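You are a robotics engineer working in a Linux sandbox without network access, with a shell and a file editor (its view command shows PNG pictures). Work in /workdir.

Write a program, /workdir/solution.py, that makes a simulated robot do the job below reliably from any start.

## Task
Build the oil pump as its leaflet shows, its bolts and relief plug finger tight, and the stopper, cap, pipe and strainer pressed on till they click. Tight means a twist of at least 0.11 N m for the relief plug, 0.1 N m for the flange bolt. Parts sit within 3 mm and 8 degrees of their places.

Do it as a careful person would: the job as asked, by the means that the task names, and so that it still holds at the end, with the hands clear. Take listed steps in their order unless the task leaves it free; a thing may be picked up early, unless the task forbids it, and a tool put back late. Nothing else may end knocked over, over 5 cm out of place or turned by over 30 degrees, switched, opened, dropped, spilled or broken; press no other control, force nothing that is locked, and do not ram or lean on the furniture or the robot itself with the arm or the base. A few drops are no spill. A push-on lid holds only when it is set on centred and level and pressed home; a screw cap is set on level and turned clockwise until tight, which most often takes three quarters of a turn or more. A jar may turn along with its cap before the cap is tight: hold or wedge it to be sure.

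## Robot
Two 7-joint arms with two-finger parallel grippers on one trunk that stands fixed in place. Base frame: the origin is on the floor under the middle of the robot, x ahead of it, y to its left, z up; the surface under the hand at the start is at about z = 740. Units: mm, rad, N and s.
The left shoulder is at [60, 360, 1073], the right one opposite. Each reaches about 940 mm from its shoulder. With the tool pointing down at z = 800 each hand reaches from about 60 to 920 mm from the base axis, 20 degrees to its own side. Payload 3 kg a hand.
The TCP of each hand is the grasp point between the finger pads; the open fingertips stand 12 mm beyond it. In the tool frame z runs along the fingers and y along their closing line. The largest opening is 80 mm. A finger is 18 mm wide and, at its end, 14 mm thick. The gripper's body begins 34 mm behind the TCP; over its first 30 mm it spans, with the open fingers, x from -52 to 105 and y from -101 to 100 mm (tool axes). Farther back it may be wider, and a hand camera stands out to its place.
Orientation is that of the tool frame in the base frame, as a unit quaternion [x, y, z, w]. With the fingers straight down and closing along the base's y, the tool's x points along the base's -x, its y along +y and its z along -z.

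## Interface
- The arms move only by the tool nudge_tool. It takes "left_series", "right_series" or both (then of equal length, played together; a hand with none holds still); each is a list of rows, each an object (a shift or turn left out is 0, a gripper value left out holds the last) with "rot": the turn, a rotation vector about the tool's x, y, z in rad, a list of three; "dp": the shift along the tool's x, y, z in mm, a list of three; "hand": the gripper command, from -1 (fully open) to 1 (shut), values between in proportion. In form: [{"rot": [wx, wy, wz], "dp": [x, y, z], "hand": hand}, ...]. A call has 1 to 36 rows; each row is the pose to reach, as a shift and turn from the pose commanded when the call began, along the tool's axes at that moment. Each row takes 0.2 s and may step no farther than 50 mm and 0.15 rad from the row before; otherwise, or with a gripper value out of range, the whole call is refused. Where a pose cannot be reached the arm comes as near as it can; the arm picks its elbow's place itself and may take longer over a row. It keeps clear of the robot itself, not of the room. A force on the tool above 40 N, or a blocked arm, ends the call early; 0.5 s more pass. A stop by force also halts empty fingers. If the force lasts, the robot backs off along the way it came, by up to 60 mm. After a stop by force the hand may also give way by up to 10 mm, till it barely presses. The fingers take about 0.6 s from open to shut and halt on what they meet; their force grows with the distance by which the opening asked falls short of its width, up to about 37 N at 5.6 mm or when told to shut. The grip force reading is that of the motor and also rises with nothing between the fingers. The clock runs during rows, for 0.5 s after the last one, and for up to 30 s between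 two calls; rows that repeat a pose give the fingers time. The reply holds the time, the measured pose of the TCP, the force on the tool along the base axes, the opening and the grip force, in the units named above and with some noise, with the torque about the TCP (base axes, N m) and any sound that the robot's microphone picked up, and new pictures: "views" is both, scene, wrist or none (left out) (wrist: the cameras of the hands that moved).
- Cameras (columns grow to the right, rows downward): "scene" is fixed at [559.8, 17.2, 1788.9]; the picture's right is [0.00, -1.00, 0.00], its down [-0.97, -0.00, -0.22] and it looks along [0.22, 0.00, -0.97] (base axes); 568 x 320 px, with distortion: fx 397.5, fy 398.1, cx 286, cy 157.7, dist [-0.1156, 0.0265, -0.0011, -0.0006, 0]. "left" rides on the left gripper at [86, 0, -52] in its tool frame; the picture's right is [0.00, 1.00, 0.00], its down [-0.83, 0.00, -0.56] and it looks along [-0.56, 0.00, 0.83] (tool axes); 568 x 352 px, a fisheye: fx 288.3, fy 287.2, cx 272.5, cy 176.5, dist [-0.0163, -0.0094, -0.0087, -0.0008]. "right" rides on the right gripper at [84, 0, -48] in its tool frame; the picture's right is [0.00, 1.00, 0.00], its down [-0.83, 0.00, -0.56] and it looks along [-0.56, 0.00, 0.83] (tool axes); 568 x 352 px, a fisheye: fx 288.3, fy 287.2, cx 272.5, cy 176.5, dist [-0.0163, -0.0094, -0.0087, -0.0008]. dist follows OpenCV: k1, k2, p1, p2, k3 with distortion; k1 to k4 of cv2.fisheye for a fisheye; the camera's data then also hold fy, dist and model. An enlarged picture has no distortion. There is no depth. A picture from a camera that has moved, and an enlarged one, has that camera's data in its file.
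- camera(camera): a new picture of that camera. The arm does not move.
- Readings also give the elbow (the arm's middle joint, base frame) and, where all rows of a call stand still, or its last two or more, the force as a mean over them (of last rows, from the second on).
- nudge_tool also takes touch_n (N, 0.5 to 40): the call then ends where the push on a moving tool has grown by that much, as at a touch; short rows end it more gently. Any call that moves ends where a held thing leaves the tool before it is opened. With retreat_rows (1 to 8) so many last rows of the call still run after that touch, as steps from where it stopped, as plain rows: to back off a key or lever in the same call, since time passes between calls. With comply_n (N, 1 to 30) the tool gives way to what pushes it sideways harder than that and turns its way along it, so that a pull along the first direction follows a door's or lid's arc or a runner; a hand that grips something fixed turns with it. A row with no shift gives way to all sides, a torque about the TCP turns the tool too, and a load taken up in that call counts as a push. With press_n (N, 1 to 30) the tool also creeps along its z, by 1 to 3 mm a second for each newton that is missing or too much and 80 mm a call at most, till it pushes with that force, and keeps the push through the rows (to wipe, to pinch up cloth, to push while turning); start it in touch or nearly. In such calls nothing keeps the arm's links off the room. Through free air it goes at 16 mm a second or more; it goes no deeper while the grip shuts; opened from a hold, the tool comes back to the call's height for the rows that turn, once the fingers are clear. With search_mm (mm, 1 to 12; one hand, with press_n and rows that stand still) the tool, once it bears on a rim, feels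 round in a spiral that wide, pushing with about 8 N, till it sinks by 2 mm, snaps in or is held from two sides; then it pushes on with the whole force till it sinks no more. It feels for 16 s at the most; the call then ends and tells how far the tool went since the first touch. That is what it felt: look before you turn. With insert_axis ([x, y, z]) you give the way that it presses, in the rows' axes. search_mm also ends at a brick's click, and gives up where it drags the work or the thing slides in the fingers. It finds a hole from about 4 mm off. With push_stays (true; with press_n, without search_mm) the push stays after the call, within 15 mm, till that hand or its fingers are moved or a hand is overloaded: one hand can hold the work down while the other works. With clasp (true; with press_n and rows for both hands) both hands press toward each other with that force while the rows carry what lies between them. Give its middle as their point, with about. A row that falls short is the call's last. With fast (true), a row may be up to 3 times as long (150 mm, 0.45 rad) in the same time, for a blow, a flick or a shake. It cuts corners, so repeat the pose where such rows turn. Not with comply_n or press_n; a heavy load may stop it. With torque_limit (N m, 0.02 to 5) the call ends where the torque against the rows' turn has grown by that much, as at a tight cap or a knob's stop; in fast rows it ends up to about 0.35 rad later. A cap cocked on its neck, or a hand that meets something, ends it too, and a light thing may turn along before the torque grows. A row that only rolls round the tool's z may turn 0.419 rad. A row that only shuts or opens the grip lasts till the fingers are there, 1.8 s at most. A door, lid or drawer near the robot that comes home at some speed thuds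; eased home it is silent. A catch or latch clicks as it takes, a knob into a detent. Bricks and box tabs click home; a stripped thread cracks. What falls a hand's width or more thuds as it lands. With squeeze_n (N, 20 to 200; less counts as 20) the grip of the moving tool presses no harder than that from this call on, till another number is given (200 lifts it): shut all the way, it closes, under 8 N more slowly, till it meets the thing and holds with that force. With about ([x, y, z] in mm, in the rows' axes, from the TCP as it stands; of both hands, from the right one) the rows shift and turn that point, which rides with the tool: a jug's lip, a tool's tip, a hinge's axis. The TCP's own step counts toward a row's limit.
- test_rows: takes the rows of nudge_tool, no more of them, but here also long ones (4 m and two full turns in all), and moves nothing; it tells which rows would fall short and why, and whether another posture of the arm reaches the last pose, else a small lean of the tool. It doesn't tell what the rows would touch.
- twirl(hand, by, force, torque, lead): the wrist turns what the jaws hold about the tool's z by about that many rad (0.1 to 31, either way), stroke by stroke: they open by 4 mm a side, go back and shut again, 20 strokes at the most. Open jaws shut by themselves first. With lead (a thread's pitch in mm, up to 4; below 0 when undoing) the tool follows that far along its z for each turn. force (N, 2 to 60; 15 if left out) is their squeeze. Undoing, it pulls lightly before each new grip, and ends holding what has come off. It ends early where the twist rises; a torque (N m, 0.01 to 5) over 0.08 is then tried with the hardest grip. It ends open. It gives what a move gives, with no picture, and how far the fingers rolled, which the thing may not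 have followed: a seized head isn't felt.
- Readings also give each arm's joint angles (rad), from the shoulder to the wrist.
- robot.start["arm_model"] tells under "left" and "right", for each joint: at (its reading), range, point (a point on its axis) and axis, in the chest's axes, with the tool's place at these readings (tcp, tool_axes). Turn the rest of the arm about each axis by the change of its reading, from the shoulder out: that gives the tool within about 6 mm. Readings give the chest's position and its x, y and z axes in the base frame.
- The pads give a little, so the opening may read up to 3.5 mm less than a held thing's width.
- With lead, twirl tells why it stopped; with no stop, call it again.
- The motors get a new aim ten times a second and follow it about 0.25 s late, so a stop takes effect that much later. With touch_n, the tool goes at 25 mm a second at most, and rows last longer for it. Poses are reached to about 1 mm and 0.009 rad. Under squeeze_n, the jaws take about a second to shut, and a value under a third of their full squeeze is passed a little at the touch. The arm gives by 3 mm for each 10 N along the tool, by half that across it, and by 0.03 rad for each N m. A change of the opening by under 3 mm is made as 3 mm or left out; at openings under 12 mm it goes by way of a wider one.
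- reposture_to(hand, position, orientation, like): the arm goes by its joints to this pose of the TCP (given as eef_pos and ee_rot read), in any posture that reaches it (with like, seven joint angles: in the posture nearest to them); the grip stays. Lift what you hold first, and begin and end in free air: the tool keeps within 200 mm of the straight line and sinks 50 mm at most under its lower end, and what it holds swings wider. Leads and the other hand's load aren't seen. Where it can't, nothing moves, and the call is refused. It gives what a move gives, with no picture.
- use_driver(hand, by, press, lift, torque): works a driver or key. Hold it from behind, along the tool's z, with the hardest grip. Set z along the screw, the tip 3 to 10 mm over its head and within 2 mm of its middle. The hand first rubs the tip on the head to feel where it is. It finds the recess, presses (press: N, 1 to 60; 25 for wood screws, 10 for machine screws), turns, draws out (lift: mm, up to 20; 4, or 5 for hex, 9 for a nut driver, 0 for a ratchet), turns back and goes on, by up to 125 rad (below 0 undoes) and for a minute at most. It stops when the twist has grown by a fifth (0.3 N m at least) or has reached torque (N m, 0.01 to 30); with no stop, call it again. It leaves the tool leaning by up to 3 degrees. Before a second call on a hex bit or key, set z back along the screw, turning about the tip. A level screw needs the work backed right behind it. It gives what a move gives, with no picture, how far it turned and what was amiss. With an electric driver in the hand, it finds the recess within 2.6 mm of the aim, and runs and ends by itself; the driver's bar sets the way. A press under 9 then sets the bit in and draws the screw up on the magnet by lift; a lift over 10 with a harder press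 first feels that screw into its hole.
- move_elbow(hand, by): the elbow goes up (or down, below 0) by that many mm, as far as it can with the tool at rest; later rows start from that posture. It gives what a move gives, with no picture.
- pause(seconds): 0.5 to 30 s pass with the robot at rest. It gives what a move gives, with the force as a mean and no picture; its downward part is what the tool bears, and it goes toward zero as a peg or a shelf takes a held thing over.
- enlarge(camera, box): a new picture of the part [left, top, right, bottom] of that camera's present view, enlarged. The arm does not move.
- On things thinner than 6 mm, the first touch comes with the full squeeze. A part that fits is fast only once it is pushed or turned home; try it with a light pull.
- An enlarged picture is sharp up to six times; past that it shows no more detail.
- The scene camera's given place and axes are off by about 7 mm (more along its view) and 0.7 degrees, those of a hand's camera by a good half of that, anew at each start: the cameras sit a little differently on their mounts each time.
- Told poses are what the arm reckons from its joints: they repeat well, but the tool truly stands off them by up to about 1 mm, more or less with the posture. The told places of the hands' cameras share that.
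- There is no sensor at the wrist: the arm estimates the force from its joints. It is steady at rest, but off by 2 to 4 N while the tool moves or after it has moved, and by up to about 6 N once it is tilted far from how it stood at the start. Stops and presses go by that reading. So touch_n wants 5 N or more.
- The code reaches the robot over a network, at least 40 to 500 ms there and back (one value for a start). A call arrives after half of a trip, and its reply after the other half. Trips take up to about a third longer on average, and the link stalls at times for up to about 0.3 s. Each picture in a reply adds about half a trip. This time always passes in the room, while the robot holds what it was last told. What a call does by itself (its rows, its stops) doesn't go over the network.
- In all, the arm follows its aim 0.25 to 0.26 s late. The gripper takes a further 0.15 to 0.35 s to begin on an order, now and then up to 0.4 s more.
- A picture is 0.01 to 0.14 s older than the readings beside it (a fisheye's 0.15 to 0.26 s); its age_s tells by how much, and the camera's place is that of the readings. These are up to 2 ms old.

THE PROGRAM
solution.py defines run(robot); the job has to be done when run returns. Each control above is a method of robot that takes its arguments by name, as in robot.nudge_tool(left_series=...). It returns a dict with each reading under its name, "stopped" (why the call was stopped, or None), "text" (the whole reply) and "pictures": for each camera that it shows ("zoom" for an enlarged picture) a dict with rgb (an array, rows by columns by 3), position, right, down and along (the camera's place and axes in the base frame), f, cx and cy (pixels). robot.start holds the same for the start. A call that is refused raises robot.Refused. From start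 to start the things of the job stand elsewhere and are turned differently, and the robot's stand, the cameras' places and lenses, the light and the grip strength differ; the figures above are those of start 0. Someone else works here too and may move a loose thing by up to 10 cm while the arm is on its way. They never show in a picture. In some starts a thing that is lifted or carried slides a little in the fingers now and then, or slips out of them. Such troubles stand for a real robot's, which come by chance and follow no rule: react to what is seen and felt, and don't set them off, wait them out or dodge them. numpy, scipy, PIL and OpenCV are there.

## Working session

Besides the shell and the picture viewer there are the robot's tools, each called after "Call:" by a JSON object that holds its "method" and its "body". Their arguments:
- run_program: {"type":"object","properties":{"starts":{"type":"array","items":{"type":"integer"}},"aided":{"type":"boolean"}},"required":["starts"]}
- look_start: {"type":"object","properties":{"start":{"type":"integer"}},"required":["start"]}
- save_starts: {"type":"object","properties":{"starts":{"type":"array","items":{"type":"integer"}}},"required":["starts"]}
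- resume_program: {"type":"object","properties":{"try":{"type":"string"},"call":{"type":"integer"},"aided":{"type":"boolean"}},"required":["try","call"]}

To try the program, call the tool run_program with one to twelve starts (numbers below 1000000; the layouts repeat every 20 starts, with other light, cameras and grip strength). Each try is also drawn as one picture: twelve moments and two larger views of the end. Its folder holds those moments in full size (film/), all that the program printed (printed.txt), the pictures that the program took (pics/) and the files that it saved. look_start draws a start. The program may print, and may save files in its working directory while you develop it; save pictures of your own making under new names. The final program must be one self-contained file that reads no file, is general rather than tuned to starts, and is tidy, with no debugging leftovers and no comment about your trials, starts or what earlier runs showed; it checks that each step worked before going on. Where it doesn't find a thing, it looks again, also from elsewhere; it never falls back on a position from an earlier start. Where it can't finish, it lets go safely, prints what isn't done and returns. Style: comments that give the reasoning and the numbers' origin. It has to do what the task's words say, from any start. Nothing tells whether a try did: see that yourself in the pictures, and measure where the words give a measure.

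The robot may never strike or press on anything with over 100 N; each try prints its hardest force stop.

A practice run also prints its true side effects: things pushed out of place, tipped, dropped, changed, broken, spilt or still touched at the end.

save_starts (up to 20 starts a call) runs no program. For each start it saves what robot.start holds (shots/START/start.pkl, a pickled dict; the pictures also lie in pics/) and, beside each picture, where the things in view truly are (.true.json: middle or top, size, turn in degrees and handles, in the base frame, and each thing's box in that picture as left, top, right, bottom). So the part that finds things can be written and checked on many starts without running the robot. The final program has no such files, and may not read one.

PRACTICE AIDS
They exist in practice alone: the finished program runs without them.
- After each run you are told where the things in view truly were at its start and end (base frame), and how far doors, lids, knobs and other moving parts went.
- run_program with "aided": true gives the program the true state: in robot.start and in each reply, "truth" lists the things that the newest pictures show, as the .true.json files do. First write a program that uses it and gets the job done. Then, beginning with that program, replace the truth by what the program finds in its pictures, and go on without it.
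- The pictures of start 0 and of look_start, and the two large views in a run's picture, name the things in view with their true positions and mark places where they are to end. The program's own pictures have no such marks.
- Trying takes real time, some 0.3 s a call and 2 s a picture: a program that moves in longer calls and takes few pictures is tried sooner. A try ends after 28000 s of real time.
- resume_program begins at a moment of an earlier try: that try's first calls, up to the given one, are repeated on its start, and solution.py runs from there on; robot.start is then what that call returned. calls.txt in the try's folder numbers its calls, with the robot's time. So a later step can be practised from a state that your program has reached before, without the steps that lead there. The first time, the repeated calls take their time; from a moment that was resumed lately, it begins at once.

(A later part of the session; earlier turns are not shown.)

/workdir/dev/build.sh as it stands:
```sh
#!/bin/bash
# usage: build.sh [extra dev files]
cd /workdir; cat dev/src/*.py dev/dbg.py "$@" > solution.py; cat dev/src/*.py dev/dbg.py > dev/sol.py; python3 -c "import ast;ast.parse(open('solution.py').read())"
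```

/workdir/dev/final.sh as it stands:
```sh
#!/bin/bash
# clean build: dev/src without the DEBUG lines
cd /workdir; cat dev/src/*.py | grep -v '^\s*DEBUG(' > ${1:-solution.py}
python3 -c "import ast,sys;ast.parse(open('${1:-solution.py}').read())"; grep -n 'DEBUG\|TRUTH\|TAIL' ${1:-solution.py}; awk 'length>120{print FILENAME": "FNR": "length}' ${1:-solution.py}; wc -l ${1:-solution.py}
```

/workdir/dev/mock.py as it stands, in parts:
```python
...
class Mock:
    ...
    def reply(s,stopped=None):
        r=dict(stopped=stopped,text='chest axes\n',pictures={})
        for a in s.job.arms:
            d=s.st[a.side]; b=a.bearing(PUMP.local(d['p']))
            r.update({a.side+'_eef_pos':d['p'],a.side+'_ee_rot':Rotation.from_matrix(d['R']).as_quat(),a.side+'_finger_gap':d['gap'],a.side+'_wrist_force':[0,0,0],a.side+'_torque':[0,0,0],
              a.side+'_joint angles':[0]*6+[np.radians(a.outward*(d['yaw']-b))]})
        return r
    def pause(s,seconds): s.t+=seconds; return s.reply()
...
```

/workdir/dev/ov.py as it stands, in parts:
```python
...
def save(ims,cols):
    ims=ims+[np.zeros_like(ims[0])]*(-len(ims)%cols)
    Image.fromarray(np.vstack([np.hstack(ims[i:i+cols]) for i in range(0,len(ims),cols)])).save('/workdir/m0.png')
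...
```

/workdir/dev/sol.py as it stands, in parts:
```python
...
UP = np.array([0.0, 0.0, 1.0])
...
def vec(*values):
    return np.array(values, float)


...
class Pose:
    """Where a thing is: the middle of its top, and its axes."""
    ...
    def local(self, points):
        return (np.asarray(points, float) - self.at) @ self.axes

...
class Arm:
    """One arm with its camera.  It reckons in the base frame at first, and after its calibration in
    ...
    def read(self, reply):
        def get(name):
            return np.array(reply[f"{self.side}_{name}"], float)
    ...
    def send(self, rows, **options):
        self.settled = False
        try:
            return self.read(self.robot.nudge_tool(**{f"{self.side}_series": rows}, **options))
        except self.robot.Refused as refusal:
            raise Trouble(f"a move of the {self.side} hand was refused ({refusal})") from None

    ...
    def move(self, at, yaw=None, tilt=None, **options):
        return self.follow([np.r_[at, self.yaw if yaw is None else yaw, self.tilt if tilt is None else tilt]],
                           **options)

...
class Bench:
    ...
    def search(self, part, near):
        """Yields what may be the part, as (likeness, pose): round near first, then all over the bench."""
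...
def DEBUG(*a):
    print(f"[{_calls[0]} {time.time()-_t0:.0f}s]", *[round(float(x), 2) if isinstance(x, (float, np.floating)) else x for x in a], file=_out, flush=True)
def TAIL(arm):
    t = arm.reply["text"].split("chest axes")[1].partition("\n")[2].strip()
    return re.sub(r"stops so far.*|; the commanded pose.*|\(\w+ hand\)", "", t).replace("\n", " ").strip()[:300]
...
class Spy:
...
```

View /workdir/m0.png

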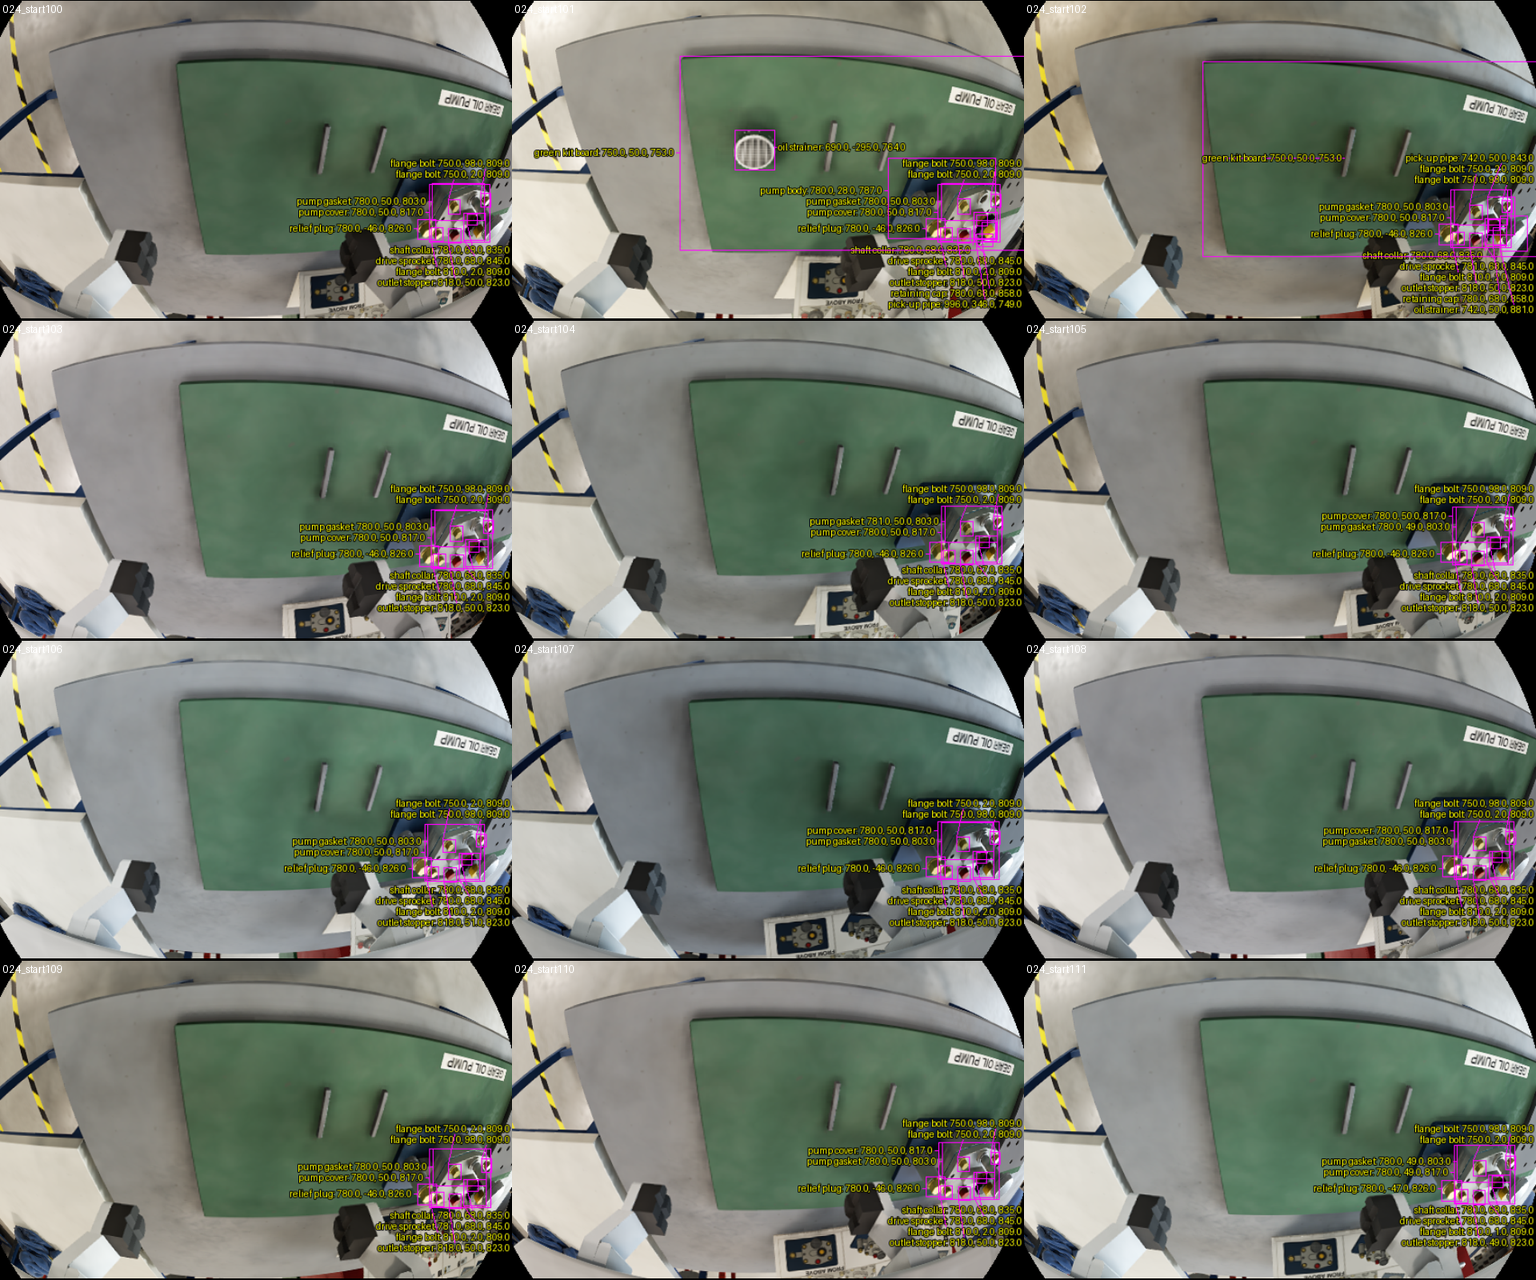

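Call:
{"method": "resume_program", "body": {"try": "024_start101", "call": 1273, "aided": true}}

```text
start 101: the program ran to its end; ended at 1715 s after 4 calls; force stops 0; side effects: oilpump pipe is still touched; picture: runs/025_start101/film.png
truly, at the start (base frame, mm): long shafted gear middle [835.0, 239.0, 802.0], turned -90.0 degrees; short shafted gear middle [835.0, 317.0, 782.0], turned -90.0 degrees; dowel pin middle [775.0, 344.0, 770.0], turned -90.0 degrees; dowel pin middle [720.0, 344.0, 770.0], turned -90.0 degrees; relief plunger middle [775.0, 240.0, 771.0], turned -90.0 degrees; relief spring middle [775.0, 292.0, 771.0], turned -90.0 degrees; pump gasket middle [695.0, -168.0, 761.0], turned -90.0 degrees; pump cover middle [835.0, -168.0, 765.0], turned -90.0 degrees; shaft collar middle [850.0, -272.0, 757.0], turned -90.0 degrees; drive sprocket middle [780.0, -295.0, 757.0], turned -90.0 degrees; relief plug middle [775.0, 395.0, 770.0], turned -90.0 degrees; flange bolt middle [720.0, 240.0, 773.0], turned -90.0 degrees; flange bolt middle [720.0, 292.0, 773.0], turned -90.0 degrees; flange bolt middle [668.0, 240.0, 773.0], turned -90.0 degrees; flange bolt middle [668.0, 292.0, 773.0], turned -90.0 degrees; outlet stopper middle [720.0, 395.0, 768.0], turned -90.0 degrees
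truly, at the end (base frame, mm): dowel pin middle [780.0, -1.0, 802.0], turned -145.0 degrees; dowel pin middle [780.0, 101.0, 803.0], turned -175.0 degrees; pump gasket middle [780.0, 50.0, 803.0], turned -90.0 degrees; pump cover middle [780.0, 50.0, 817.0], turned -90.0 degrees; shaft collar middle [780.0, 68.0, 835.0], turned -70.0 degrees; drive sprocket middle [780.0, 68.0, 845.0], turned -90.0 degrees; relief plug middle [780.0, -46.0, 826.0], turned -90.0 degrees; flange bolt middle [810.0, 98.0, 809.0], turned -113.0 degrees; flange bolt middle [810.0, 2.0, 809.0], turned -128.0 degrees; flange bolt middle [750.0, 2.0, 809.0], turned -102.0 degrees; flange bolt middle [750.0, 98.0, 809.0], turned -130.0 degrees; outlet stopper middle [818.0, 50.0, 823.0], turned -102.0 degrees; retaining cap middle [780.0, 68.0, 858.0], turned -81.0 degrees; pick-up pipe middle [743.0, 50.0, 868.0], turned -112.0 degrees; oil strainer middle [690.0, -295.0, 764.0], turned -90.0 degrees; pump body middle [780.0, 28.0, 787.0], turned -90.0 degrees
```

```bash
cd /workdir; dev/final.sh; cut -c1-330 runs/025_start101/out.txt | head -40; ls runs/025_start101/pics | tail; grep -h -A12 "pipe plan" runs/022_start5[789]/out.txt | cut -c1-170 | head -45
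```

```text
1648 solution.py
[0 5291s] 2.20 times; it has an f, cx and cy of its own
[0 5291s] {'name': 'pump cover', 'centre': [780.0, 50.0, 817.0], 'size': [119.0, 103.0, 26.0], 'yaw': -90.0, 'tilt': 0, 'foot_top_z': [804.0, 830.0]}
[0 5291s] {'name': 'drive sprocket', 'centre': [780.0, 68.0, 845.0], 'size': [44.0, 44.0, 11.0], 'yaw': -90.0, 'tilt': 0, 'foot_top_z': [840.0, 851.0]}
[1 5291s] {'name': 'pump cover', 'centre': [780.0, 50.0, 817.0], 'size': [119.0, 103.0, 26.0], 'yaw': -90.0, 'tilt': 0, 'foot_top_z': [804.0, 830.0]}
[1 5291s] {'name': 'drive sprocket', 'centre': [780.0, 68.0, 845.0], 'size': [44.0, 44.0, 11.0], 'yaw': -90.0, 'tilt': 0, 'foot_top_z': [840.0, 851.0]}
[2 5292s] {'name': 'pump cover', 'centre': [780.0, 50.0, 817.0], 'size': [119.0, 103.0, 26.0], 'yaw': -90.0, 'tilt': 0, 'foot_top_z': [804.0, 830.0]}
[2 5292s] {'name': 'drive sprocket', 'centre': [780.0, 68.0, 845.0], 'size': [44.0, 44.0, 11.0], 'yaw': -90.0, 'tilt': 0, 'foot_top_z': [840.0, 851.0]}
[2 5292s] {'name': 'retaining cap', 'centre': [780.0, 68.0, 858.0], 'size': [20.0, 20.0, 14.0], 'yaw': -81.0, 'tilt': 0, 'foot_top_z': [851.0, 865.0]}
[3 5293s] {'name': 'pump cover', 'centre': [780.0, 50.0, 817.0], 'size': [119.0, 103.0, 26.0], 'yaw': -90.0, 'tilt': 0, 'foot_top_z': [804.0, 830.0]}
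[3 5293s] {'name': 'drive sprocket', 'centre': [780.0, 68.0, 845.0], 'size': [44.0, 44.0, 11.0], 'yaw': -90.0, 'tilt': 0, 'foot_top_z': [840.0, 851.0]}
[3 5293s] {'name': 'retaining cap', 'centre': [780.0, 68.0, 858.0], 'size': [20.0, 20.0, 14.0], 'yaw': -81.0, 'tilt': 0, 'foot_top_z': [851.0, 865.0]}
[3 5293s] {'name': 'pick-up pipe', 'centre': [743.0, 50.0, 868.0], 'size': [21.0, 21.0, 72.0], 'yaw': -112.0, 'tilt': 0, 'foot_top_z': [832.0, 904.0]}
[3 5293s] {'name': 'pump body', 'centre': [780.0, 28.0, 787.0], 'size': [200.0, 130.0, 70.0], 'yaw': -90.0, 'tilt': 0, 'foot_top_z': [752.0, 822.0]}
1338_zoom.json
1338_zoom.png
1339_left.json
1339_left.png
1340_right.json
1340_right.png
1341_scene.json
1341_scene.png
1342_zoom.json
1342_zoom.png
[1131 4527s] pipe plan 0 left 0.0 0 [ 0.  0. -8.] 20.0 16 True [-38.    0.   79.1] -20 -0.0
[1134 4531s]   glance 0.89 [0.4 0.4 0. ]
[1137 4534s]   glance 0.87 [-0.   0.5  0. ]
[1137 4534s]   both 0.92 [ 0.9  0.4 -0.8] 0.0 
[1138 4535s]   lower 8 False [-0.3  0.   0.4] [ 2.4  0.4 -0.7] 25.2
[1139 4541s]   grip [-0.2  0.   0.1] 16.0 [ 1.6 -0.2 -1.5]
[1145 4555s]   in hand 0.62 0.11 16.0 
[1146 4563s]   lower 8 False [-0.  -0.3  0.2] [ 1.9 -0.2 -1.1] 16.0
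[1146 4563s]   set in 78.34 [-0.  -0.3] [ 1.9 -0.2 -1.1] 16.0
[1150 4572s]   gauge pipe 0.62 0.92 78.28 0.0 0.0 
[1150 4572s]   press left -20 0 78.28
[1155 4576s]     push [0. 0. 0.] [0. 0. 0.]
[1156 4578s]     push [ 0.1 -0.1 -1.2] [0.4 0.9 1.4]
--
[1116 4920s] pipe plan 0 left 0.0 0 [ 0.  0. -8.] 20.0 16 True [-38.    0.   79.1] -20 -0.0
[1119 4926s]   glance 0.94 [1.2 0.3 0. ]
[1122 4929s]   glance 0.93 [1.  0.4 0. ]
[1122 4929s]   both 0.94 [ 1.5  0.4 -0.4] 0.0 
[1123 4931s]   lower 8 False [0.6 0.1 0.8] [ 0.6 -3.4  0.8] 24.8
[1124 4938s]   grip [0.5 0.1 0.7] 15.8 [ 0.7 -3.4  0.9]
[1131 4955s]   in hand 0.81 0.16 15.8 
[1132 4963s]   lower 8 False [-0.1 -0.2  0.4] [-0.1 -1.6  0.7] 15.8
[1132 4963s]   set in 78.47 [-0.1 -0.2] [-0.1 -1.6  0.7] 15.8
[1136 4973s]   gauge pipe 0.94 0.96 78.37 0.0 0.0 
[1136 4974s]   press left -20 0 78.37
[1140 4977s]     push [0. 0. 0.] [0. 0. 0.]
[1141 4980s]     push [ 0.2  0.1 -1.5] [-1.   0.3  0.4]
```

```bash
cd /workdir; python3 - <<'E'
from PIL import Image
fs=['1338_zoom','1342_zoom','1334_zoom','1335_zoom','1336_zoom','1337_zoom']
import os
fs=[f for f in fs if os.path.exists(f'runs/025_start101/pics/{f}.png')]; print(fs)
W=Image.new('RGB',(400*len(fs),400))
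for k,f in enumerate(fs): W.paste(Image.open(f'runs/025_start101/pics/{f}.png').resize((400,400)),(400*k,0))
W.save('m0.png')
E
cat > dev/r_25.py <<'E'
def run(robot):
    robot = Spy(robot)
    def show():
        r = robot.camera(camera="scene")
        t = r.get("truth"); t = t.get("things", []) if isinstance(t, dict) else t or []
        for x in t:
            if "pipe" in x["name"]: DEBUG("   true", x["centre"], x["tilt"], x["foot_top_z"], x["size"])
    arm = Arm.__new__(Arm); arm.robot = robot; arm.side = "left"; arm.outward = 1; arm.frame = Pose(vec(780, 50, 802)); arm.clicked = False
    arm.shoulder = arm.frame.local(vec(60, 360, 1073)); arm.read(robot.pause(seconds=0.5))
    DEBUG(arm.at, arm.yaw, arm.tilt, arm.gap, arm.force, arm.reply["left_joint angles"], arm.reply["right_eef_pos"]); show()
    at = arm.at - 24 * UP; yaw = round(arm.yaw / 10) * 10
    for touch in (8, 14):
        s = arm.move(at, yaw, 0, step=4, touch_n=touch); DEBUG("lower", s, arm.at, arm.force, arm.gap, TAIL(arm)); show()
        if not s: return
    arm.send([{}] * 4, press_n=10, search_mm=3, insert_axis=(-UP @ arm.tool.axes).tolist()); DEBUG("search", arm.at, arm.force, arm.gap, TAIL(arm)); show()
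    robot.enlarge(camera="left", box=[190, 60, 360, 230])
E
dev/build.sh dev/r_25.py
```

```text
['1338_zoom', '1342_zoom']
```

View /workdir/m0.png

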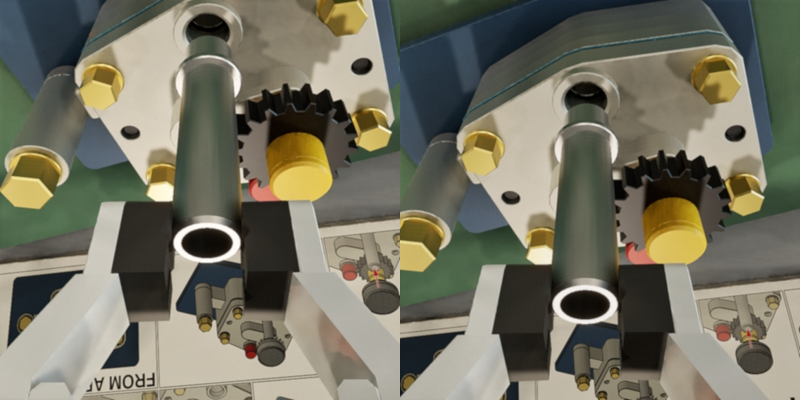

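Call:
{"method": "resume_program", "body": {"try": "024_start101", "call": 1273, "aided": true}}

```text
start 101: the program ran to its end; ended at 1718 s after 4 calls; force stops 0; side effects: oilpump pipe is still touched; picture: runs/026_start101/film.png
truly, at the start (base frame, mm): long shafted gear middle [835.0, 239.0, 802.0], turned -90.0 degrees; short shafted gear middle [835.0, 317.0, 782.0], turned -90.0 degrees; dowel pin middle [775.0, 344.0, 770.0], turned -90.0 degrees; dowel pin middle [720.0, 344.0, 770.0], turned -90.0 degrees; relief plunger middle [775.0, 240.0, 771.0], turned -90.0 degrees; relief spring middle [775.0, 292.0, 771.0], turned -90.0 degrees; pump gasket middle [695.0, -168.0, 761.0], turned -90.0 degrees; pump cover middle [835.0, -168.0, 765.0], turned -90.0 degrees; shaft collar middle [850.0, -272.0, 757.0], turned -90.0 degrees; drive sprocket middle [780.0, -295.0, 757.0], turned -90.0 degrees; relief plug middle [775.0, 395.0, 770.0], turned -90.0 degrees; flange bolt middle [720.0, 240.0, 773.0], turned -90.0 degrees; flange bolt middle [720.0, 292.0, 773.0], turned -90.0 degrees; flange bolt middle [668.0, 240.0, 773.0], turned -90.0 degrees; flange bolt middle [668.0, 292.0, 773.0], turned -90.0 degrees; outlet stopper middle [720.0, 395.0, 768.0], turned -90.0 degrees
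truly, at the end (base frame, mm): dowel pin middle [780.0, -1.0, 802.0], turned -145.0 degrees; dowel pin middle [780.0, 101.0, 803.0], turned -175.0 degrees; pump gasket middle [780.0, 50.0, 803.0], turned -90.0 degrees; pump cover middle [780.0, 50.0, 817.0], turned -90.0 degrees; shaft collar middle [780.0, 68.0, 835.0], turned -70.0 degrees; drive sprocket middle [780.0, 68.0, 845.0], turned -90.0 degrees; relief plug middle [780.0, -46.0, 826.0], turned -90.0 degrees; flange bolt middle [810.0, 98.0, 809.0], turned -113.0 degrees; flange bolt middle [810.0, 2.0, 809.0], turned -128.0 degrees; flange bolt middle [750.0, 2.0, 809.0], turned -102.0 degrees; flange bolt middle [750.0, 98.0, 809.0], turned -130.0 degrees; outlet stopper middle [818.0, 50.0, 823.0], turned -102.0 degrees; retaining cap middle [780.0, 68.0, 858.0], turned -81.0 degrees; pick-up pipe middle [743.0, 50.0, 845.0], turned -112.0 degrees; oil strainer middle [690.0, -295.0, 764.0], turned -90.0 degrees; pump body middle [780.0, 28.0, 787.0], turned -90.0 degrees
```

```bash
cd /workdir; dev/final.sh >/dev/null; cat runs/026_start101/out.txt; for r in runs/02[0-3]_*; do grep -h -A14 "pipe plan" $r/out.txt | grep "in hand\|lower\|searched\|set in" | tail -n +2 | cut -d']' -f2- | cut -c1-100 | tr '\n' '|' | cut -c1-260; echo; done | grep . | head -50
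```

```text
[1 2s] [-37.4  -0.2 108.1] -20.04 -0.11 14.8 [ 2.9 -2.6 -0.7] [0.374, 0.813, 0.077, 1.265, -0.065, 1.068, 0.106] [621.9, -300.4, 957.8]
[2 2s]    true [743.0, 50.0, 868.0] 0 [832.0, 904.0] [21.0, 21.0, 72.0]
[3 11s] lower None [-37.5   0.3  84.3] [ 2.1 -1.3  1. ] 14.8 
[4 13s]    true [743.0, 50.0, 845.0] 0 [809.0, 881.0] [21.0, 21.0, 72.0]
   in hand 0.66 -0.13 16.1 |   lower 8 True [-0.3  0.  11.2] [ 0.7 -0.4  1.7] 16.1|   lower 14 False [0.1 0.1 0.5] [-0.9  1.9  3.6] 16.1|   set in 78.61 [0.1 0.1] [-0.9  1.9  3.6] 16.1|
   in hand 0.66 0.06 16.0 |   lower 8 True [0.2 0.3 1. ] [-2.  -0.8 -0.7] 16.0|   set in 79.13 [0.2 0.3] [-2.  -0.8 -0.7] 16.0|
   in hand 0.66 -0.53 16.1 |   lower 8 True [-0.3 -0.3  1.2] [ 1.4 -1.2  2.4] 16.1|   set in 79.27 [-0.3 -0.3] [ 1.4 -1.2  2.4] 16.1|
   in hand 0.61 -0.85 16.1 |   lower 8 True [-0.5 -0.1 11.5] [ 0.1 -1.   0.3] 16.1|   lower 14 False [-0.3 -0.   1.4] [-0.1 -0.3  3. ] 16.1|   set in 79.54 [-0.3 -0. ] [-0.1 -0.3  3. ] 16.1|
   in hand 0.65 -0.58 16.1 |   lower 8 True [ 0.2 -0.4 11.7] [ 0.2 -1.6 -0.9] 16.1|   lower 14 False [0.4 0.  1.2] [ 1.1 -1.8  2.3] 16.1|   set in 79.3 [0.4 0. ] [ 1.1 -1.8  2.3] 16.1|
   in hand 0.51 -0.35 16.0 |   lower 8 False [-0.1  0.3  1.4] [-1.   1.5  3.1] 16.0|   set in 79.46 [-0.1  0.3] [-1.   1.5  3.1] 16.0|
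   in hand 0.67 0.08 16.1 |   lower 8 False [ 0.1 -0.2  0.6] [-2.6  0.2 -1.8] 16.1|   set in 78.72 [ 0.1 -0.2] [-2.6  0.2 -1.8] 16.1|   lower 8 False [-0.1  0.8 -0.1] [-1.8 -0.3  0.6] 23.9|   in hand 0.66 -0.42 16.1 |   lower 8 False [ 0.4 -0.2  0.2] [-1.8  0.
   in hand 0.6 -0.5 15.9 |   lower 8 True [-0.2  0.4  1.2] [-0.8  1.2 -1.1] 15.9|   set in 79.29 [-0.2  0.4] [-0.8  1.2 -1.1] 15.9|
   lower 8 False [-0.3 -0.1  0.3] [-0.7  0.7  1.1] 24.8|   in hand 0.56 -0.23 16.1 |   lower 8 False [-0.2 -0.4  0.2] [-1.   0.9  0.8] 16.1|   set in 78.3 [-0.2 -0.4] [-1.   0.9  0.8] 16.1|   lower 8 False [ 0.1  0.  -0.1] [-0.1 -0.1  0.6] 24.8|   in hand 0.28
   in hand 0.59 0.23 16.0 |   lower 8 False [ 0.4  0.6 -0.2] [-1.3 -0.1 -1.5] 16.0|   set in 77.91 [0.4 0.6] [-1.3 -0.1 -1.5] 16.0|   lower 8 False [ 0.8 -0.5 -0.7] [-1.  -0.4 -0.7] 24.1|   in hand 0.68 -0.7 15.7 |   lower 8 False [-0.3  0.1  0.2] [-0.6 -1.  -
   in hand 0.62 0.11 16.0 |   lower 8 False [-0.  -0.3  0.2] [ 1.9 -0.2 -1.1] 16.0|   set in 78.34 [-0.  -0.3] [ 1.9 -0.2 -1.1] 16.0|
   in hand 0.81 0.16 15.8 |   lower 8 False [-0.1 -0.2  0.4] [-0.1 -1.6  0.7] 15.8|   set in 78.47 [-0.1 -0.2] [-0.1 -1.6  0.7] 15.8|
   in hand 0.7 -0.7 16.0 |   lower 8 False [0.2 0.5 0.1] [-0.4 -1.  -0.9] 16.0|   set in 78.24 [0.2 0.5] [-0.4 -1.  -0.9] 16.0|
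   in hand 0.73 0.04 16.0 |   lower 8 False [-0.3  0.1  0.2] [ 0.6 -1.  -1. ] 16.0|   set in 78.31 [-0.3  0.1] [ 0.6 -1.  -1. ] 16.0|
   in hand 0.46 -0.03 16.0 |   lower 8 False [0.3 0.2 0.7] [-2.   1.4  1.3] 16.0|   set in 78.75 [0.3 0.2] [-2.   1.4  1.3] 16.0|
   in hand 0.78 -0.17 16.0 |   lower 8 False [0.2 0.2 0.5] [-0.3  0.  -0.1] 16.0|   set in 78.65 [0.2 0.2] [-0.3  0.  -0.1] 16.0|
   in hand 0.54 0.34 16.0 |   lower 8 False [-0.4 -0.1  0.1] [-0.7 -0.9 -1.1] 16.0|   set in 78.24 [-0.4 -0.1] [-0.7 -0.9 -1.1] 16.0|
   in hand 0.81 0.4 16.0 |   lower 8 True [0.4 0.1 0.2] [ 1.4 -1.4  0. ] 16.0|   set in 78.34 [0.4 0.1] [ 1.4 -1.4  0. ] 16.0|
   lower 8 False [0.2 0.5 0.3] [-0.6  1.   1.6] 75.6|   lower 8 False [ 0.2 -0.4  0.8] [-0.9 -0.1  1. ] 14.4|
   lower 8 False [ 0.1  0.2 -0.2] [ 1.  -1.8  1.1] 24.6|   in hand 0.56 -0.56 16.0 |   lower 8 False [0.5 0.1 0.8] [ 0.2 -0.3  5. ] 16.0|   set in 78.09 [0.5 0.1] [ 0.2 -0.3  5. ] 16.0|
   lower 8 False [0.6 0.4 0. ] [-2.4  3.1  2.2] 24.5|   in hand 0.66 0.11 14.3 T[-0.1  0.7 -0.4] 1 22.0|   lower 8 False [ 0.1 -0.1  1.2] [-1.2  2.5  4.3] 14.3|   set in 78.46 [ 0.1 -0.1] [-1.2  2.5  4.3] 14.3|
   in hand 0.86 0.18 16.1 |   lower 8 False [ 0.1 -0.   0.6] [-1.9 -0.   1.6] 16.1|   set in 77.94 [ 0.1 -0. ] [-1.9 -0.   1.6] 16.1|
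   in hand 0.78 0.55 15.9 |   lower 8 False [ 0.1 -0.1  0.7] [2.3 1.1 2. ] 15.9|   set in 78.03 [ 0.1 -0.1] [2.3 1.1 2. ] 15.9|
   lower 8 False [ 0.1  0.1 -0.1] [-0.8  3.8  2.8] 25.0|   in hand 0.72 -0.14 14.2 T[-0.5 -1.  -1.2] 0 30.0|   lower 8 True [-0.6 -0.4 11.6] [-1.3  3.   2.3] 14.2|   lower 14 False [-0.1 -0.   0.9] [-0.9  3.8  6. ] 14.2|   set in 78.16 [-0.1 -0. ] [-0.9  3.8  
```

```bash
cd /workdir; python3 - <<'E'
import glob,re,collections,numpy as np
S=collections.defaultdict(list)
for f in sorted(glob.glob('runs/02[0-3]_*/out.txt')):
    name=None; L=open(f).read().splitlines(); first=set()
    for i,l in enumerate(L):
        m=re.search(r'\] (.*) plan 0',l)
        if m: name=m.group(1); fresh=name not in first; first.add(name)
        if 'in hand' in l:
            v=l.split('in hand')[1].split(); s,dz=float(v[0]),float(v[1])
            S[re.sub(r' \d','',name)].append((s,dz,fresh))
            if dz<-1.5 and s>0.3: print(f[5:16],name,fresh,l.split(']',1)[1][:70],'|',L[i+1].split(']',1)[1][:40])
for k,v in S.items():
    s=np.array([x[0] for x in v]); print(k,len(v),np.percentile(s,[0,10,50]).round(2))
E
grep -h -B3 -A2 "searched" runs/02[0-3]_*/out.txt | cut -d']' -f2- | cut -c1-230 | head -70
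```

```text
   in hand 0.5 0.76 11.2 T[ 1.7  0.9 -0.4] 0 -90.0
   lower 8 True [ 0.5  0.3 21.4] [-1.5 -0.   1.7] 11.2
   lower 14 True [ 0.4  0.3 20. ] [-0.2 -1.8 -0.1] 11.2
   searched 20.09 [0.2 0.6] [-0.1 -2.1  0.8] stopped in row 4 : it sank and bears again, or is held from two sides
   set in 20.09 [0.2 0.6] [-0.1 -2.1  0.8] 11.2
   gauge short gear 0.53 0.88 20.29 -1.53 0.0 T[1.  0.8 0. ] 0 -90.0
--
   in hand 0.59 0.02 11.6 T[ 0.8 -1.  -0.5] 0 -90.0
   lower 8 True [ 0.6 -0.3 22.5] [0.1 0.5 1.2] 11.6
   lower 14 True [ 0.3 -0.2 22.3] [ 0.2  0.9 -0.4] 11.6
   searched 20.25 [-0.7  0.3] [-0.6  0.4  0.7] stopped in row 4 : it sank and bears again, or is held from two sides
   set in 20.25 [-0.7  0.3] [-0.6  0.4  0.7] 11.6
   gauge short gear 0.85 0.85 19.75 0.05 0.0 T[ 0.1 -0.8  0.2] 0 -90.0
--
   in hand 0.47 0.84 11.4 T[ 1.2 -0.8 -1.6] 0 -90.0
   lower 8 True [ 0.5  0.2 23.1] [-1.2 -0.1 -2. ] 11.4
   lower 14 True [ 0.2  0.2 22.8] [-0.6  0.1 -1. ] 11.4
   searched 21.01 [-0.8  0.3] [-2.3  2.3  0.9] stopped in row 4 : it sank and bears again, or is held from two sides
   set in 21.01 [-0.8  0.3] [-2.3  2.3  0.9] 11.4
   gauge short gear 0.81 0.81 20.17 0.52 0.0 T[-0.5 -0.1 -1. ] 0 -89.0
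--
   in hand 0.75 -0.49 18.0 T[ 0.3 -0.8  0.1] 1 -120.0
   lower 8 True [-0.6 -0.2  2.1] [ 0.5 -0.1  4. ] 18.0
   lower 14 False [-0.5 -0.2  2.1] [-4.5  1.2  7.9] 18.0
   searched 41.42 [-0.5 -0.1] [0.7 1.5 3.8] stopped in row 4 : it sank and bears again, or is held from two sides
   set in 41.42 [-0.5 -0.1] [0.7 1.5 3.8] 18.0
   gauge relief plug 0.85 0.81 41.0 -20.79 0.0 T[ 0.4 -1.7  1.2] 0 -168.0
--
   in hand 0.47 0.52 59.5 T[ 0.7  0.3 -0. ] 1 -90.0
   lower 8 True [-0.1  0.1  8.5] [-1.3  0.5 -1.6] 59.5
   lower 14 False [-0.3 -0.   7.6] [-6.3 -2.2 10.4] 59.5
   searched 26.22 [-1.1 -0.3] [-0.3  0.8  0.1] stopped in row 4 : it sank and bears again, or is held from two sides
   set in 26.22 [-1.1 -0.3] [-0.3  0.8  0.1] 59.5
   gauge cover 0.6 0.67 27.47 -0.03 0.0 T[ 0.2 -0.7  2.8] 0 -90.0
--
   in hand 0.68 -0.02 43.4 T[ 0.2  0.2 -0.4] 0 -90.0
   lower 8 True [ 0.4  0.1 15.7] [ 0.  -0.6 -2.2] 43.4
   lower 14 True [ 0.6  0.3 14.4] [-0.2 -0.9 -1.1] 43.4
   searched 48.92 [ 0.3 -0.1] [-0.5 -1.1  1.1] stopped in row 4 : it sank and bears again, or is held from two sides
   set in 48.92 [ 0.3 -0.1] [-0.5 -1.1  1.1] 43.4
   gauge sprocket 0.72 0.68 49.16 -0.08 0.0 T[ 0.1 -0.7  1.6] 0 -90.0
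--
   in hand 0.52 -0.96 11.4 T[ 1.  -0.9 -1.1] 1 -90.0
   lower 8 True [-0.3 -0.1 21.9] [-0.7 -2.1  0.6] 11.4
   lower 14 True [-0.4 -0.3 20.7] [-0.1 -1.1 -0.8] 11.4
   searched 20.26 [-0.1 -0.4] [-0.8 -1.  -0.2] stopped in row 4 : it sank and bears again, or is held from two sides
   set in 20.26 [-0.1 -0.4] [-0.8 -1.  -0.2] 11.4
   gauge short gear 0.74 0.88 20.08 1.04 0.0 T[-0.1 -0.8 -0. ] 0 -89.0
--
   in hand 0.57 -0.32 11.5 T[ 0.4 -0.1 -0.1] 0 -90.0
   lower 8 True [ 0.1  0.1 21.2] [-1.4 -1.4 -1.1] 11.5
   lower 14 True [-0.1 -0.1 19.8] [-0.1 -2.  -1.3] 11.5
   searched 20.12 [0.1 0.2] [ 0.5 -0.7 -1.1] stopped in row 4 : it sank and bears again, or is held from two sides
   set in 20.12 [0.1 0.2] [ 0.5 -0.7 -1.1] 11.5
   gauge short gear 0.83 0.84 19.93 -0.53 0.0 T[0.6 0.  0.8] 0 -90.0
--
   in hand 0.46 -0.05 59.4 T[-0.1  0.  -0.8] 0 -90.0
   lower 8 True [ 0.7 -0.1 16.3] [ 1.3 -2.4 -4.8] 59.4
   lower 14 True [0.4 0.1 8. ] [-0.8 -1.7 -1.4] 59.4
   searched 27.37 [-0.1  0.6] [ 0.7 -0.9 -2.6] stopped in row 4 : it sank and bears again, or is held from two sides
   set in 27.37 [-0.1  0.6] [ 0.7 -0.9 -2.6] 59.4
   gauge cover 0.39 0.7 27.83 -0.57 0.0 T[0.  0.4 0.4] 0 -90.0
--
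   in hand 0.23 -0.49 59.6 T[ 0.9 -1.2  1.5] 4 -89.0
   lower 8 True [ 0.1  0.3 19.1] [-1.5 -3.8 -2. ] 59.6
   lower 14 True [ 0.1  0.5 18.9] [-0.6 -1.9 -2.7] 59.6
   searched 45.32 [ 1.  -1.4] [-1.9 -0.9  2.8] 
   set in 45.32 [ 1.  -1.4] [-1.9 -0.9  2.8] 59.6
   in hand 0.38 1.84 59.6 T[ 1.2 -0.7  2. ] 0 -90.0
   lower 8 True [ 0.5  0.2 18.7] [-0.8 -1.6 -4.8] 59.6Traceback (most recent call last):
  File "<stdin>", line 10, in <module>
    return _compile(pattern, flags).sub(repl, string, count)
           ~~~~~~~~~~~~~~~~~~~~~~~~~~~~^^^^^^^^^^^^^^^^^^^^^
TypeError: expected string or bytes-like object, got 'NoneType'
```

```bash
cd /workdir; python3 - <<'E'
import glob,re,collections,numpy as np
S=collections.defaultdict(list)
for f in sorted(glob.glob('runs/02[0-3]_*/out.txt')):
    name='?'; fresh=False; L=open(f).read().splitlines(); first=set()
    for i,l in enumerate(L[:-1]):
        m=re.search(r'\] (.*) plan ',l)
        if m: name=m.group(1); fresh=name not in first; first.add(name)
        if 'in hand' in l:
            v=l.split('in hand')[1].split(); s,dz=float(v[0]),float(v[1])
            S[re.sub(r' \d','',name)].append((s,dz,fresh))
            if dz<-1.8 and s>0.3: print(f[5:16],name,fresh,l.split(']',1)[1][:60],'|',L[i+1].split(']',1)[1][:36])
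for k,v in S.items():
    s=np.array([x[0] for x in v]); print(k,len(v),np.percentile(s,[0,10,50]).round(2))
E
grep -h "searched" runs/02[0-3]_*/out.txt | wc -l; grep -H "LOST" runs/02[0-3]_*/out.txt | grep -v "slipped\|laid down\|been moved" | cut -c6-110
```

```text
020_start43 relief spring True    in hand 0.48 -2.1 11.2 T[0.7 1.8 1.8] 0 -110.0 |    lower 8 False [0.5 0.  0.4] [ 1.1
021_start49 strainer True    in hand 0.64 -2.07 42.8  |    lower 8 False [ 0.2 -0.   1.3] [-
021_start54 relief spring False    in hand 0.47 -2.15 11.4 T[-0.3  0.   2.3] 1 -115.0 |    lower 8 False [ 0.5 -0.2  0.2] [-
021_start55 relief spring True    in hand 0.42 -2.15 11.2 T[-0.1  0.2  0.8] 0 -110.0 |    lower 8 False [-0.1 -0.8  0.3] [ 
021_start56 stopper False    in hand 0.33 -7.22 16.4 T[0.9 2.6 1.1] 14 -107.0 |    lower 8 True [-0.1 -0.  34.5] [ 1
021_start58 strainer False    in hand 0.41 -5.81 42.5  |    lower 8 False [ 0.6 -0.8  0.5] [-
022_start61 dowel 1 True    in hand 0.53 -7.33 6.5 T[-0.3  1.4  0.1] 1 -150.0 |    lower 8 True [ 0.1 -0.5  5.2] [ 1
022_start61 relief spring True    in hand 0.48 -3.54 11.4 T[-0.6  1.4  1.5] 1 -110.0 |    lower 8 False [-0.  -0.2 -0.1] [ 
022_start62 relief spring True    in hand 0.52 -2.25 11.3 T[-1.   0.   1.2] 1 -110.0 |    lower 8 False [-0.2  0.7 -0.3] [-
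022_start62 cover True    in hand 0.41 -6.54 59.3 T[-0.  -0.7 -7.3] 1 -90.0 |    lower 8 True [ 0.2 -0.4  7.5] [-2
022_start63 relief spring True    in hand 0.54 -2.31 11.4 T[-0.7  0.   1.9] 0 -110.0 |    lower 8 False [ 0.3 -0.2 -0.4] [ 
022_start64 strainer True    in hand 0.77 -1.85 42.6  |    lower 8 False [0.7 0.4 3.5] [-0.2
022_start66 relief spring True    in hand 0.5 -4.41 11.2 T[-0.6  0.2  1.8] 1 -109.0 |    lower 8 False [-0.3  0.1 -0.3] [-
022_start67 strainer False    in hand 0.46 -3.23 42.6  |    lower 8 False [ 1.3  0.4 -0.1] [-
022_start67 strainer False    in hand 0.51 -3.38 41.9  |    lower 8 False [ 0.1 -0.2 -0.1] [ 
022_start67 strainer False    in hand 0.35 -2.51 42.6  |    lower 8 False [ 0.1 -0.1 -0. ] [ 
022_start67 strainer False    in hand 0.47 -3.12 42.9  |    lower 8 False [-0.2 -0.3  0.4] [-
022_start68 relief spring True    in hand 0.52 -4.45 11.1 T[-0.3  0.2  1.3] 0 -110.0 |    lower 8 False [-0.   0.1  0.3] [ 
022_start69 strainer False    in hand 0.49 -2.87 42.5  |    lower 8 False [-0.   0.2  0.7] [-
023_start70 relief spring True    in hand 0.48 -4.64 11.2 T[-0.8  0.1  0.1] 0 -108.0 |    lower 8 False [-0.2 -0.6 -0.3] [-
023_start72 relief spring False    in hand 0.49 -3.71 11.2 T[-0.3  0.8  1.9] 1 -97.0 |    lower 8 False [ 0.1  0.5 -1. ] [ 
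023_start73 relief plug True    in hand 0.67 -1.91 18.2 T[-0.8  0.1 -2. ] 3 -90.0 |    lower 8 True [ 0.2 -0.1  3.4] [-0
023_start73 gasket True    in hand 0.31 -4.41 37.1 T[ 0.7 -0.9 -1.4] 2 -90.0 |    lower 8 False [ 0.5 -0.1  0.8] [-
023_start79 relief spring True    in hand 0.39 -2.3 11.4 T[-1.4 -0.6  1.5] 0 -110.0 |    lower 8 False [ 0.4 -0.3  0.2] [-
023_start80 relief spring False    in hand 0.58 -2.16 11.5 T[-1.5 -0.8  1.2] 0 -108.0 |    lower 8 False [-0.1  0.  -0.4] [-
short gear 35 [0.25 0.41 0.52]
long gear 34 [0.34 0.57 0.75]
dowel 66 [0.16 0.4  0.65]
relief plunger 35 [0.4  0.58 0.73]
relief spring 34 [0.39 0.42 0.5 ]
relief plug 35 [0.37 0.58 0.71]
gasket 43 [0.2  0.32 0.54]
cover 42 [0.15 0.16 0.4 ]
flange bolt 47 [0.37 0.47 0.62]
stopper 41 [0.25 0.36 0.57]
sprocket 25 [0.24 0.56 0.79]
cap 23 [0.57 0.65 0.77]
pipe 31 [0.28 0.46 0.66]
strainer 35 [0.35 0.45 0.61]
collar 22 [0.6  0.66 0.76]
59
021_start46/out.txt:[601 2712s] LOST the sprocket isn't in its seat [ 0.  18.  49.4]
021_start53/out.txt:[423 1357s] LOST the gasket wouldn't go in and was put back [ -85.3 -217.8  -39.9]
021_start53/out.txt:[474 1506s] LOST the gasket wouldn't go in and was put back [ -85.  -217.5  -40.1]
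021_start53/out.txt:[522 1640s] LOST the gasket wouldn't go in and was put back [ -84.7 -217.9  -39.8]
021_start53/out.txt:[566 1766s] LOST the gasket wouldn't go in and was put back [ -84.4 -217.9  -39.6]
021_start53/out.txt:[629 2158s] LOST the cover wouldn't go in and was put back [  55.1 -217.7  -23.5]
021_start53/out.txt:[678 2425s] LOST the cover wouldn't go in and was put back [  55.7 -218.   -22.6]
021_start53/out.txt:[728 2746s] LOST the cover wouldn't go in and was put back [  55.4 -217.6  -23.9]
021_start53/out.txt:[776 3047s] LOST the cover wouldn't go in and was put back [  56.3 -217.5  -23.2]
021_start53/out.txt:[827 3354s] LOST the cover wouldn't go in and was put back [  56.9 -218.   -22.8]
021_start53/out.txt:[875 3804s] LOST the cover wouldn't go in and was put back [  57.5 -217.   -20.1]
021_start53/out.txt:[925 4305s] LOST the cover wouldn't go in and was put back [  55.1 -217.9  -23.4]
021_start53/out.txt:[972 4751s] LOST the cover wouldn't go in and was put back [  56.5 -218.3  -24.3]
021_start53/out.txt:[1052 4975s] LOST the stopper isn't in its seat [38.  0. 32.]
021_start53/out.txt:[1165 5265s] LOST the sprocket isn't in its seat [ 0.  18.  49.4]
021_start53/out.txt:[1210 5395s] LOST the sprocket isn't in its seat [ 0.  18.  49.4]
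021_start53/out.txt:[1255 5519s] LOST the sprocket isn't in its seat [ 0.  18.  49.4]
021_start53/out.txt:[1380 5862s] LOST the pipe isn't in its seat [-38.    0.   78.2]
021_start53/out.txt:[1423 5972s] LOST the pipe isn't in its seat [-38.    0.   78.2]
021_start54/out.txt:[573 1886s] LOST the cap isn't in its seat [ 0.  18.  64.2]
021_start55/out.txt:[939 3053s] LOST the cap isn't in its seat [ 0.  18.  64.2]
021_start56/out.txt:[702 1823s] LOST the fingers met something at the flange bolt 1 [-38.5  64.8 -26.3]
021_start56/out.txt:[789 2091s] LOST the flange bolt 1 isn't in its seat [-30.  48.  25.]
021_start56/out.txt:[946 2418s] LOST the flange bolt 1 isn't in its seat [-30.  48.  25.]
021_start56/out.txt:[1090 2748s] LOST the flange bolt 1 isn't in its seat [-30.  48.  25.]
021_start56/out.txt:[1196 3280s] LOST the stopper wouldn't go in and was put back [-136.1  -41.5  -33.9]
021_start56/out.txt:[1249 4029s] LOST the stopper wouldn't go in and was put back [-148.6  -40.2  -39.1]
021_start56/out.txt:[1307 4378s] LOST the stopper wouldn't go in and was put back [-152.6  -41.   -39.1]
021_start56/out.txt:[1361 4710s] LOST the stopper wouldn't go in and was put back [-151.4  -41.8  -38.9]
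021_start56/out.txt:[1416 5032s] LOST the stopper wouldn't go in and was put back [-150.7  -41.9  -40.2]
021_start56/out.txt:[1470 5329s] LOST the stopper wouldn't go in and was put back [-148.9  -38.8  -39.9]
021_start56/out.txt:[1495 5401s] LOST the collar isn't in its seat [ 0.  18.  38.5]
021_start56/out.txt:[1577 5631s] LOST the sprocket isn't in its seat [ 0.  18.  49.4]
021_start56/out.txt:[1745 6142s] LOST the pipe isn't in its seat [-38.    0.   78.2]
021_start56/out.txt:[1790 6271s] LOST the pipe isn't in its seat [-38.    0.   78.2]
021_start56/out.txt:[1838 6419s] LOST the pipe isn't in its seat [-38.    0.   78.2]
021_start56/out.txt:[1881 6536s] LOST the pipe isn't in its seat [-38.    0.   78.2]
021_start56/out.txt:[1923 6626s] LOST the pipe isn't in its seat [-38.    0.   78.2]
021_start56/out.txt:[1969 6716s] LOST the pipe isn't in its seat [-38.    0.   78.2]
021_start58/out.txt:[577 1669s] LOST the stopper isn't in its seat [38.  0. 32.]
021_start58/out.txt:[618 1745s] LOST the stopper isn't in its seat [38.  0. 32.]
021_start58/out.txt:[674 1850s] LOST the stopper isn't in its seat [38.  0. 32.]
021_start58/out.txt:[715 1925s] LOST the stopper isn't in its seat [38.  0. 32.]
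021_start58/out.txt:[758 2012s] LOST the stopper isn't in its seat [38.  0. 32.]
021_start58/out.txt:[801 2091s] LOST the stopper isn't in its seat [38.  0. 32.]
021_start58/out.txt:[1067 2643s] LOST the pipe isn't in its seat [-38.    0.   78.2]
021_start58/out.txt:[1111 2733s] LOST the pipe isn't in its seat [-38.    0.   78.2]
021_start58/out.txt:[1152 2811s] LOST the pipe isn't in its seat [-38.    0.   78.2]
021_start58/out.txt:[1236 2975s] LOST the strainer isn't in its seat [-38.    0.   90.7]
021_start58/out.txt:[1282 3067s] LOST the strainer isn't in its seat [-38.    0.   90.7]
022_start65/out.txt:[336 1364s] LOST the right hand didn't get to [-140.   35.   50.]: out of reach None
022_start65/out.txt:[381 1501s] LOST the right hand didn't get to [-140.   34.   51.]: out of reach None
022_start65/out.txt:[408 1592s] LOST the right hand didn't get to [-140.   34.   51.]: out of reach None
022_start65/out.txt:[435 1685s] LOST the right hand didn't get to [-140.   35.   51.]: out of reach None
022_start65/out.txt:[480 1824s] LOST the right hand didn't get to [-140.   35.   51.]: out of reach None
022_start65/out.txt:[513 1941s] LOST the right hand didn't get to [-140.   34.   51.]: out of reach None
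022_start67/out.txt:[327 1102s] LOST the relief plug won't go in None
022_start67/out.txt:[1043 3487s] LOST the strainer isn't in its seat [-38.    0.   90.7]
022_start67/out.txt:[1090 3662s] LOST the strainer isn't in its seat [-38.    0.   90.7]
022_start67/out.txt:[1134 3860s] LOST the strainer isn't in its seat [-38.    0.   90.7]
022_start67/out.txt:[1254 4295s] LOST the strainer isn't in its seat [-38.    0.   90.7]
022_start67/out.txt:[1341 4552s] LOST the strainer isn't in its seat [-38.    0.   90.7]
022_start67/out.txt:[1385 4667s] LOST the strainer isn't in its seat [-38.    0.   90.7]
022_start67/out.txt:[1431 4812s] LOST the strainer isn't in its seat [-38.    0.   90.7]
022_start67/out.txt:[1479 4937s] LOST the strainer isn't in its seat [-38.    0.   90.7]
022_start69/out.txt:[1062 2811s] LOST the strainer isn't in its seat [-38.    0.   90.7]
022_start69/out.txt:[1109 2939s] LOST the strainer isn't in its seat [-38.    0.   90.7]
022_start69/out.txt:[1153 3072s] LOST the strainer isn't in its seat [-38.    0.   90.7]
022_start69/out.txt:[1198 3207s] LOST the strainer isn't in its seat [-38.    0.   90.7]
022_start69/out.txt:[1242 3379s] LOST the strainer isn't in its seat [-38.    0.   90.7]
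022_start69/out.txt:[1289 3557s] LOST the strainer isn't in its seat [-38.    0.   90.7]
```

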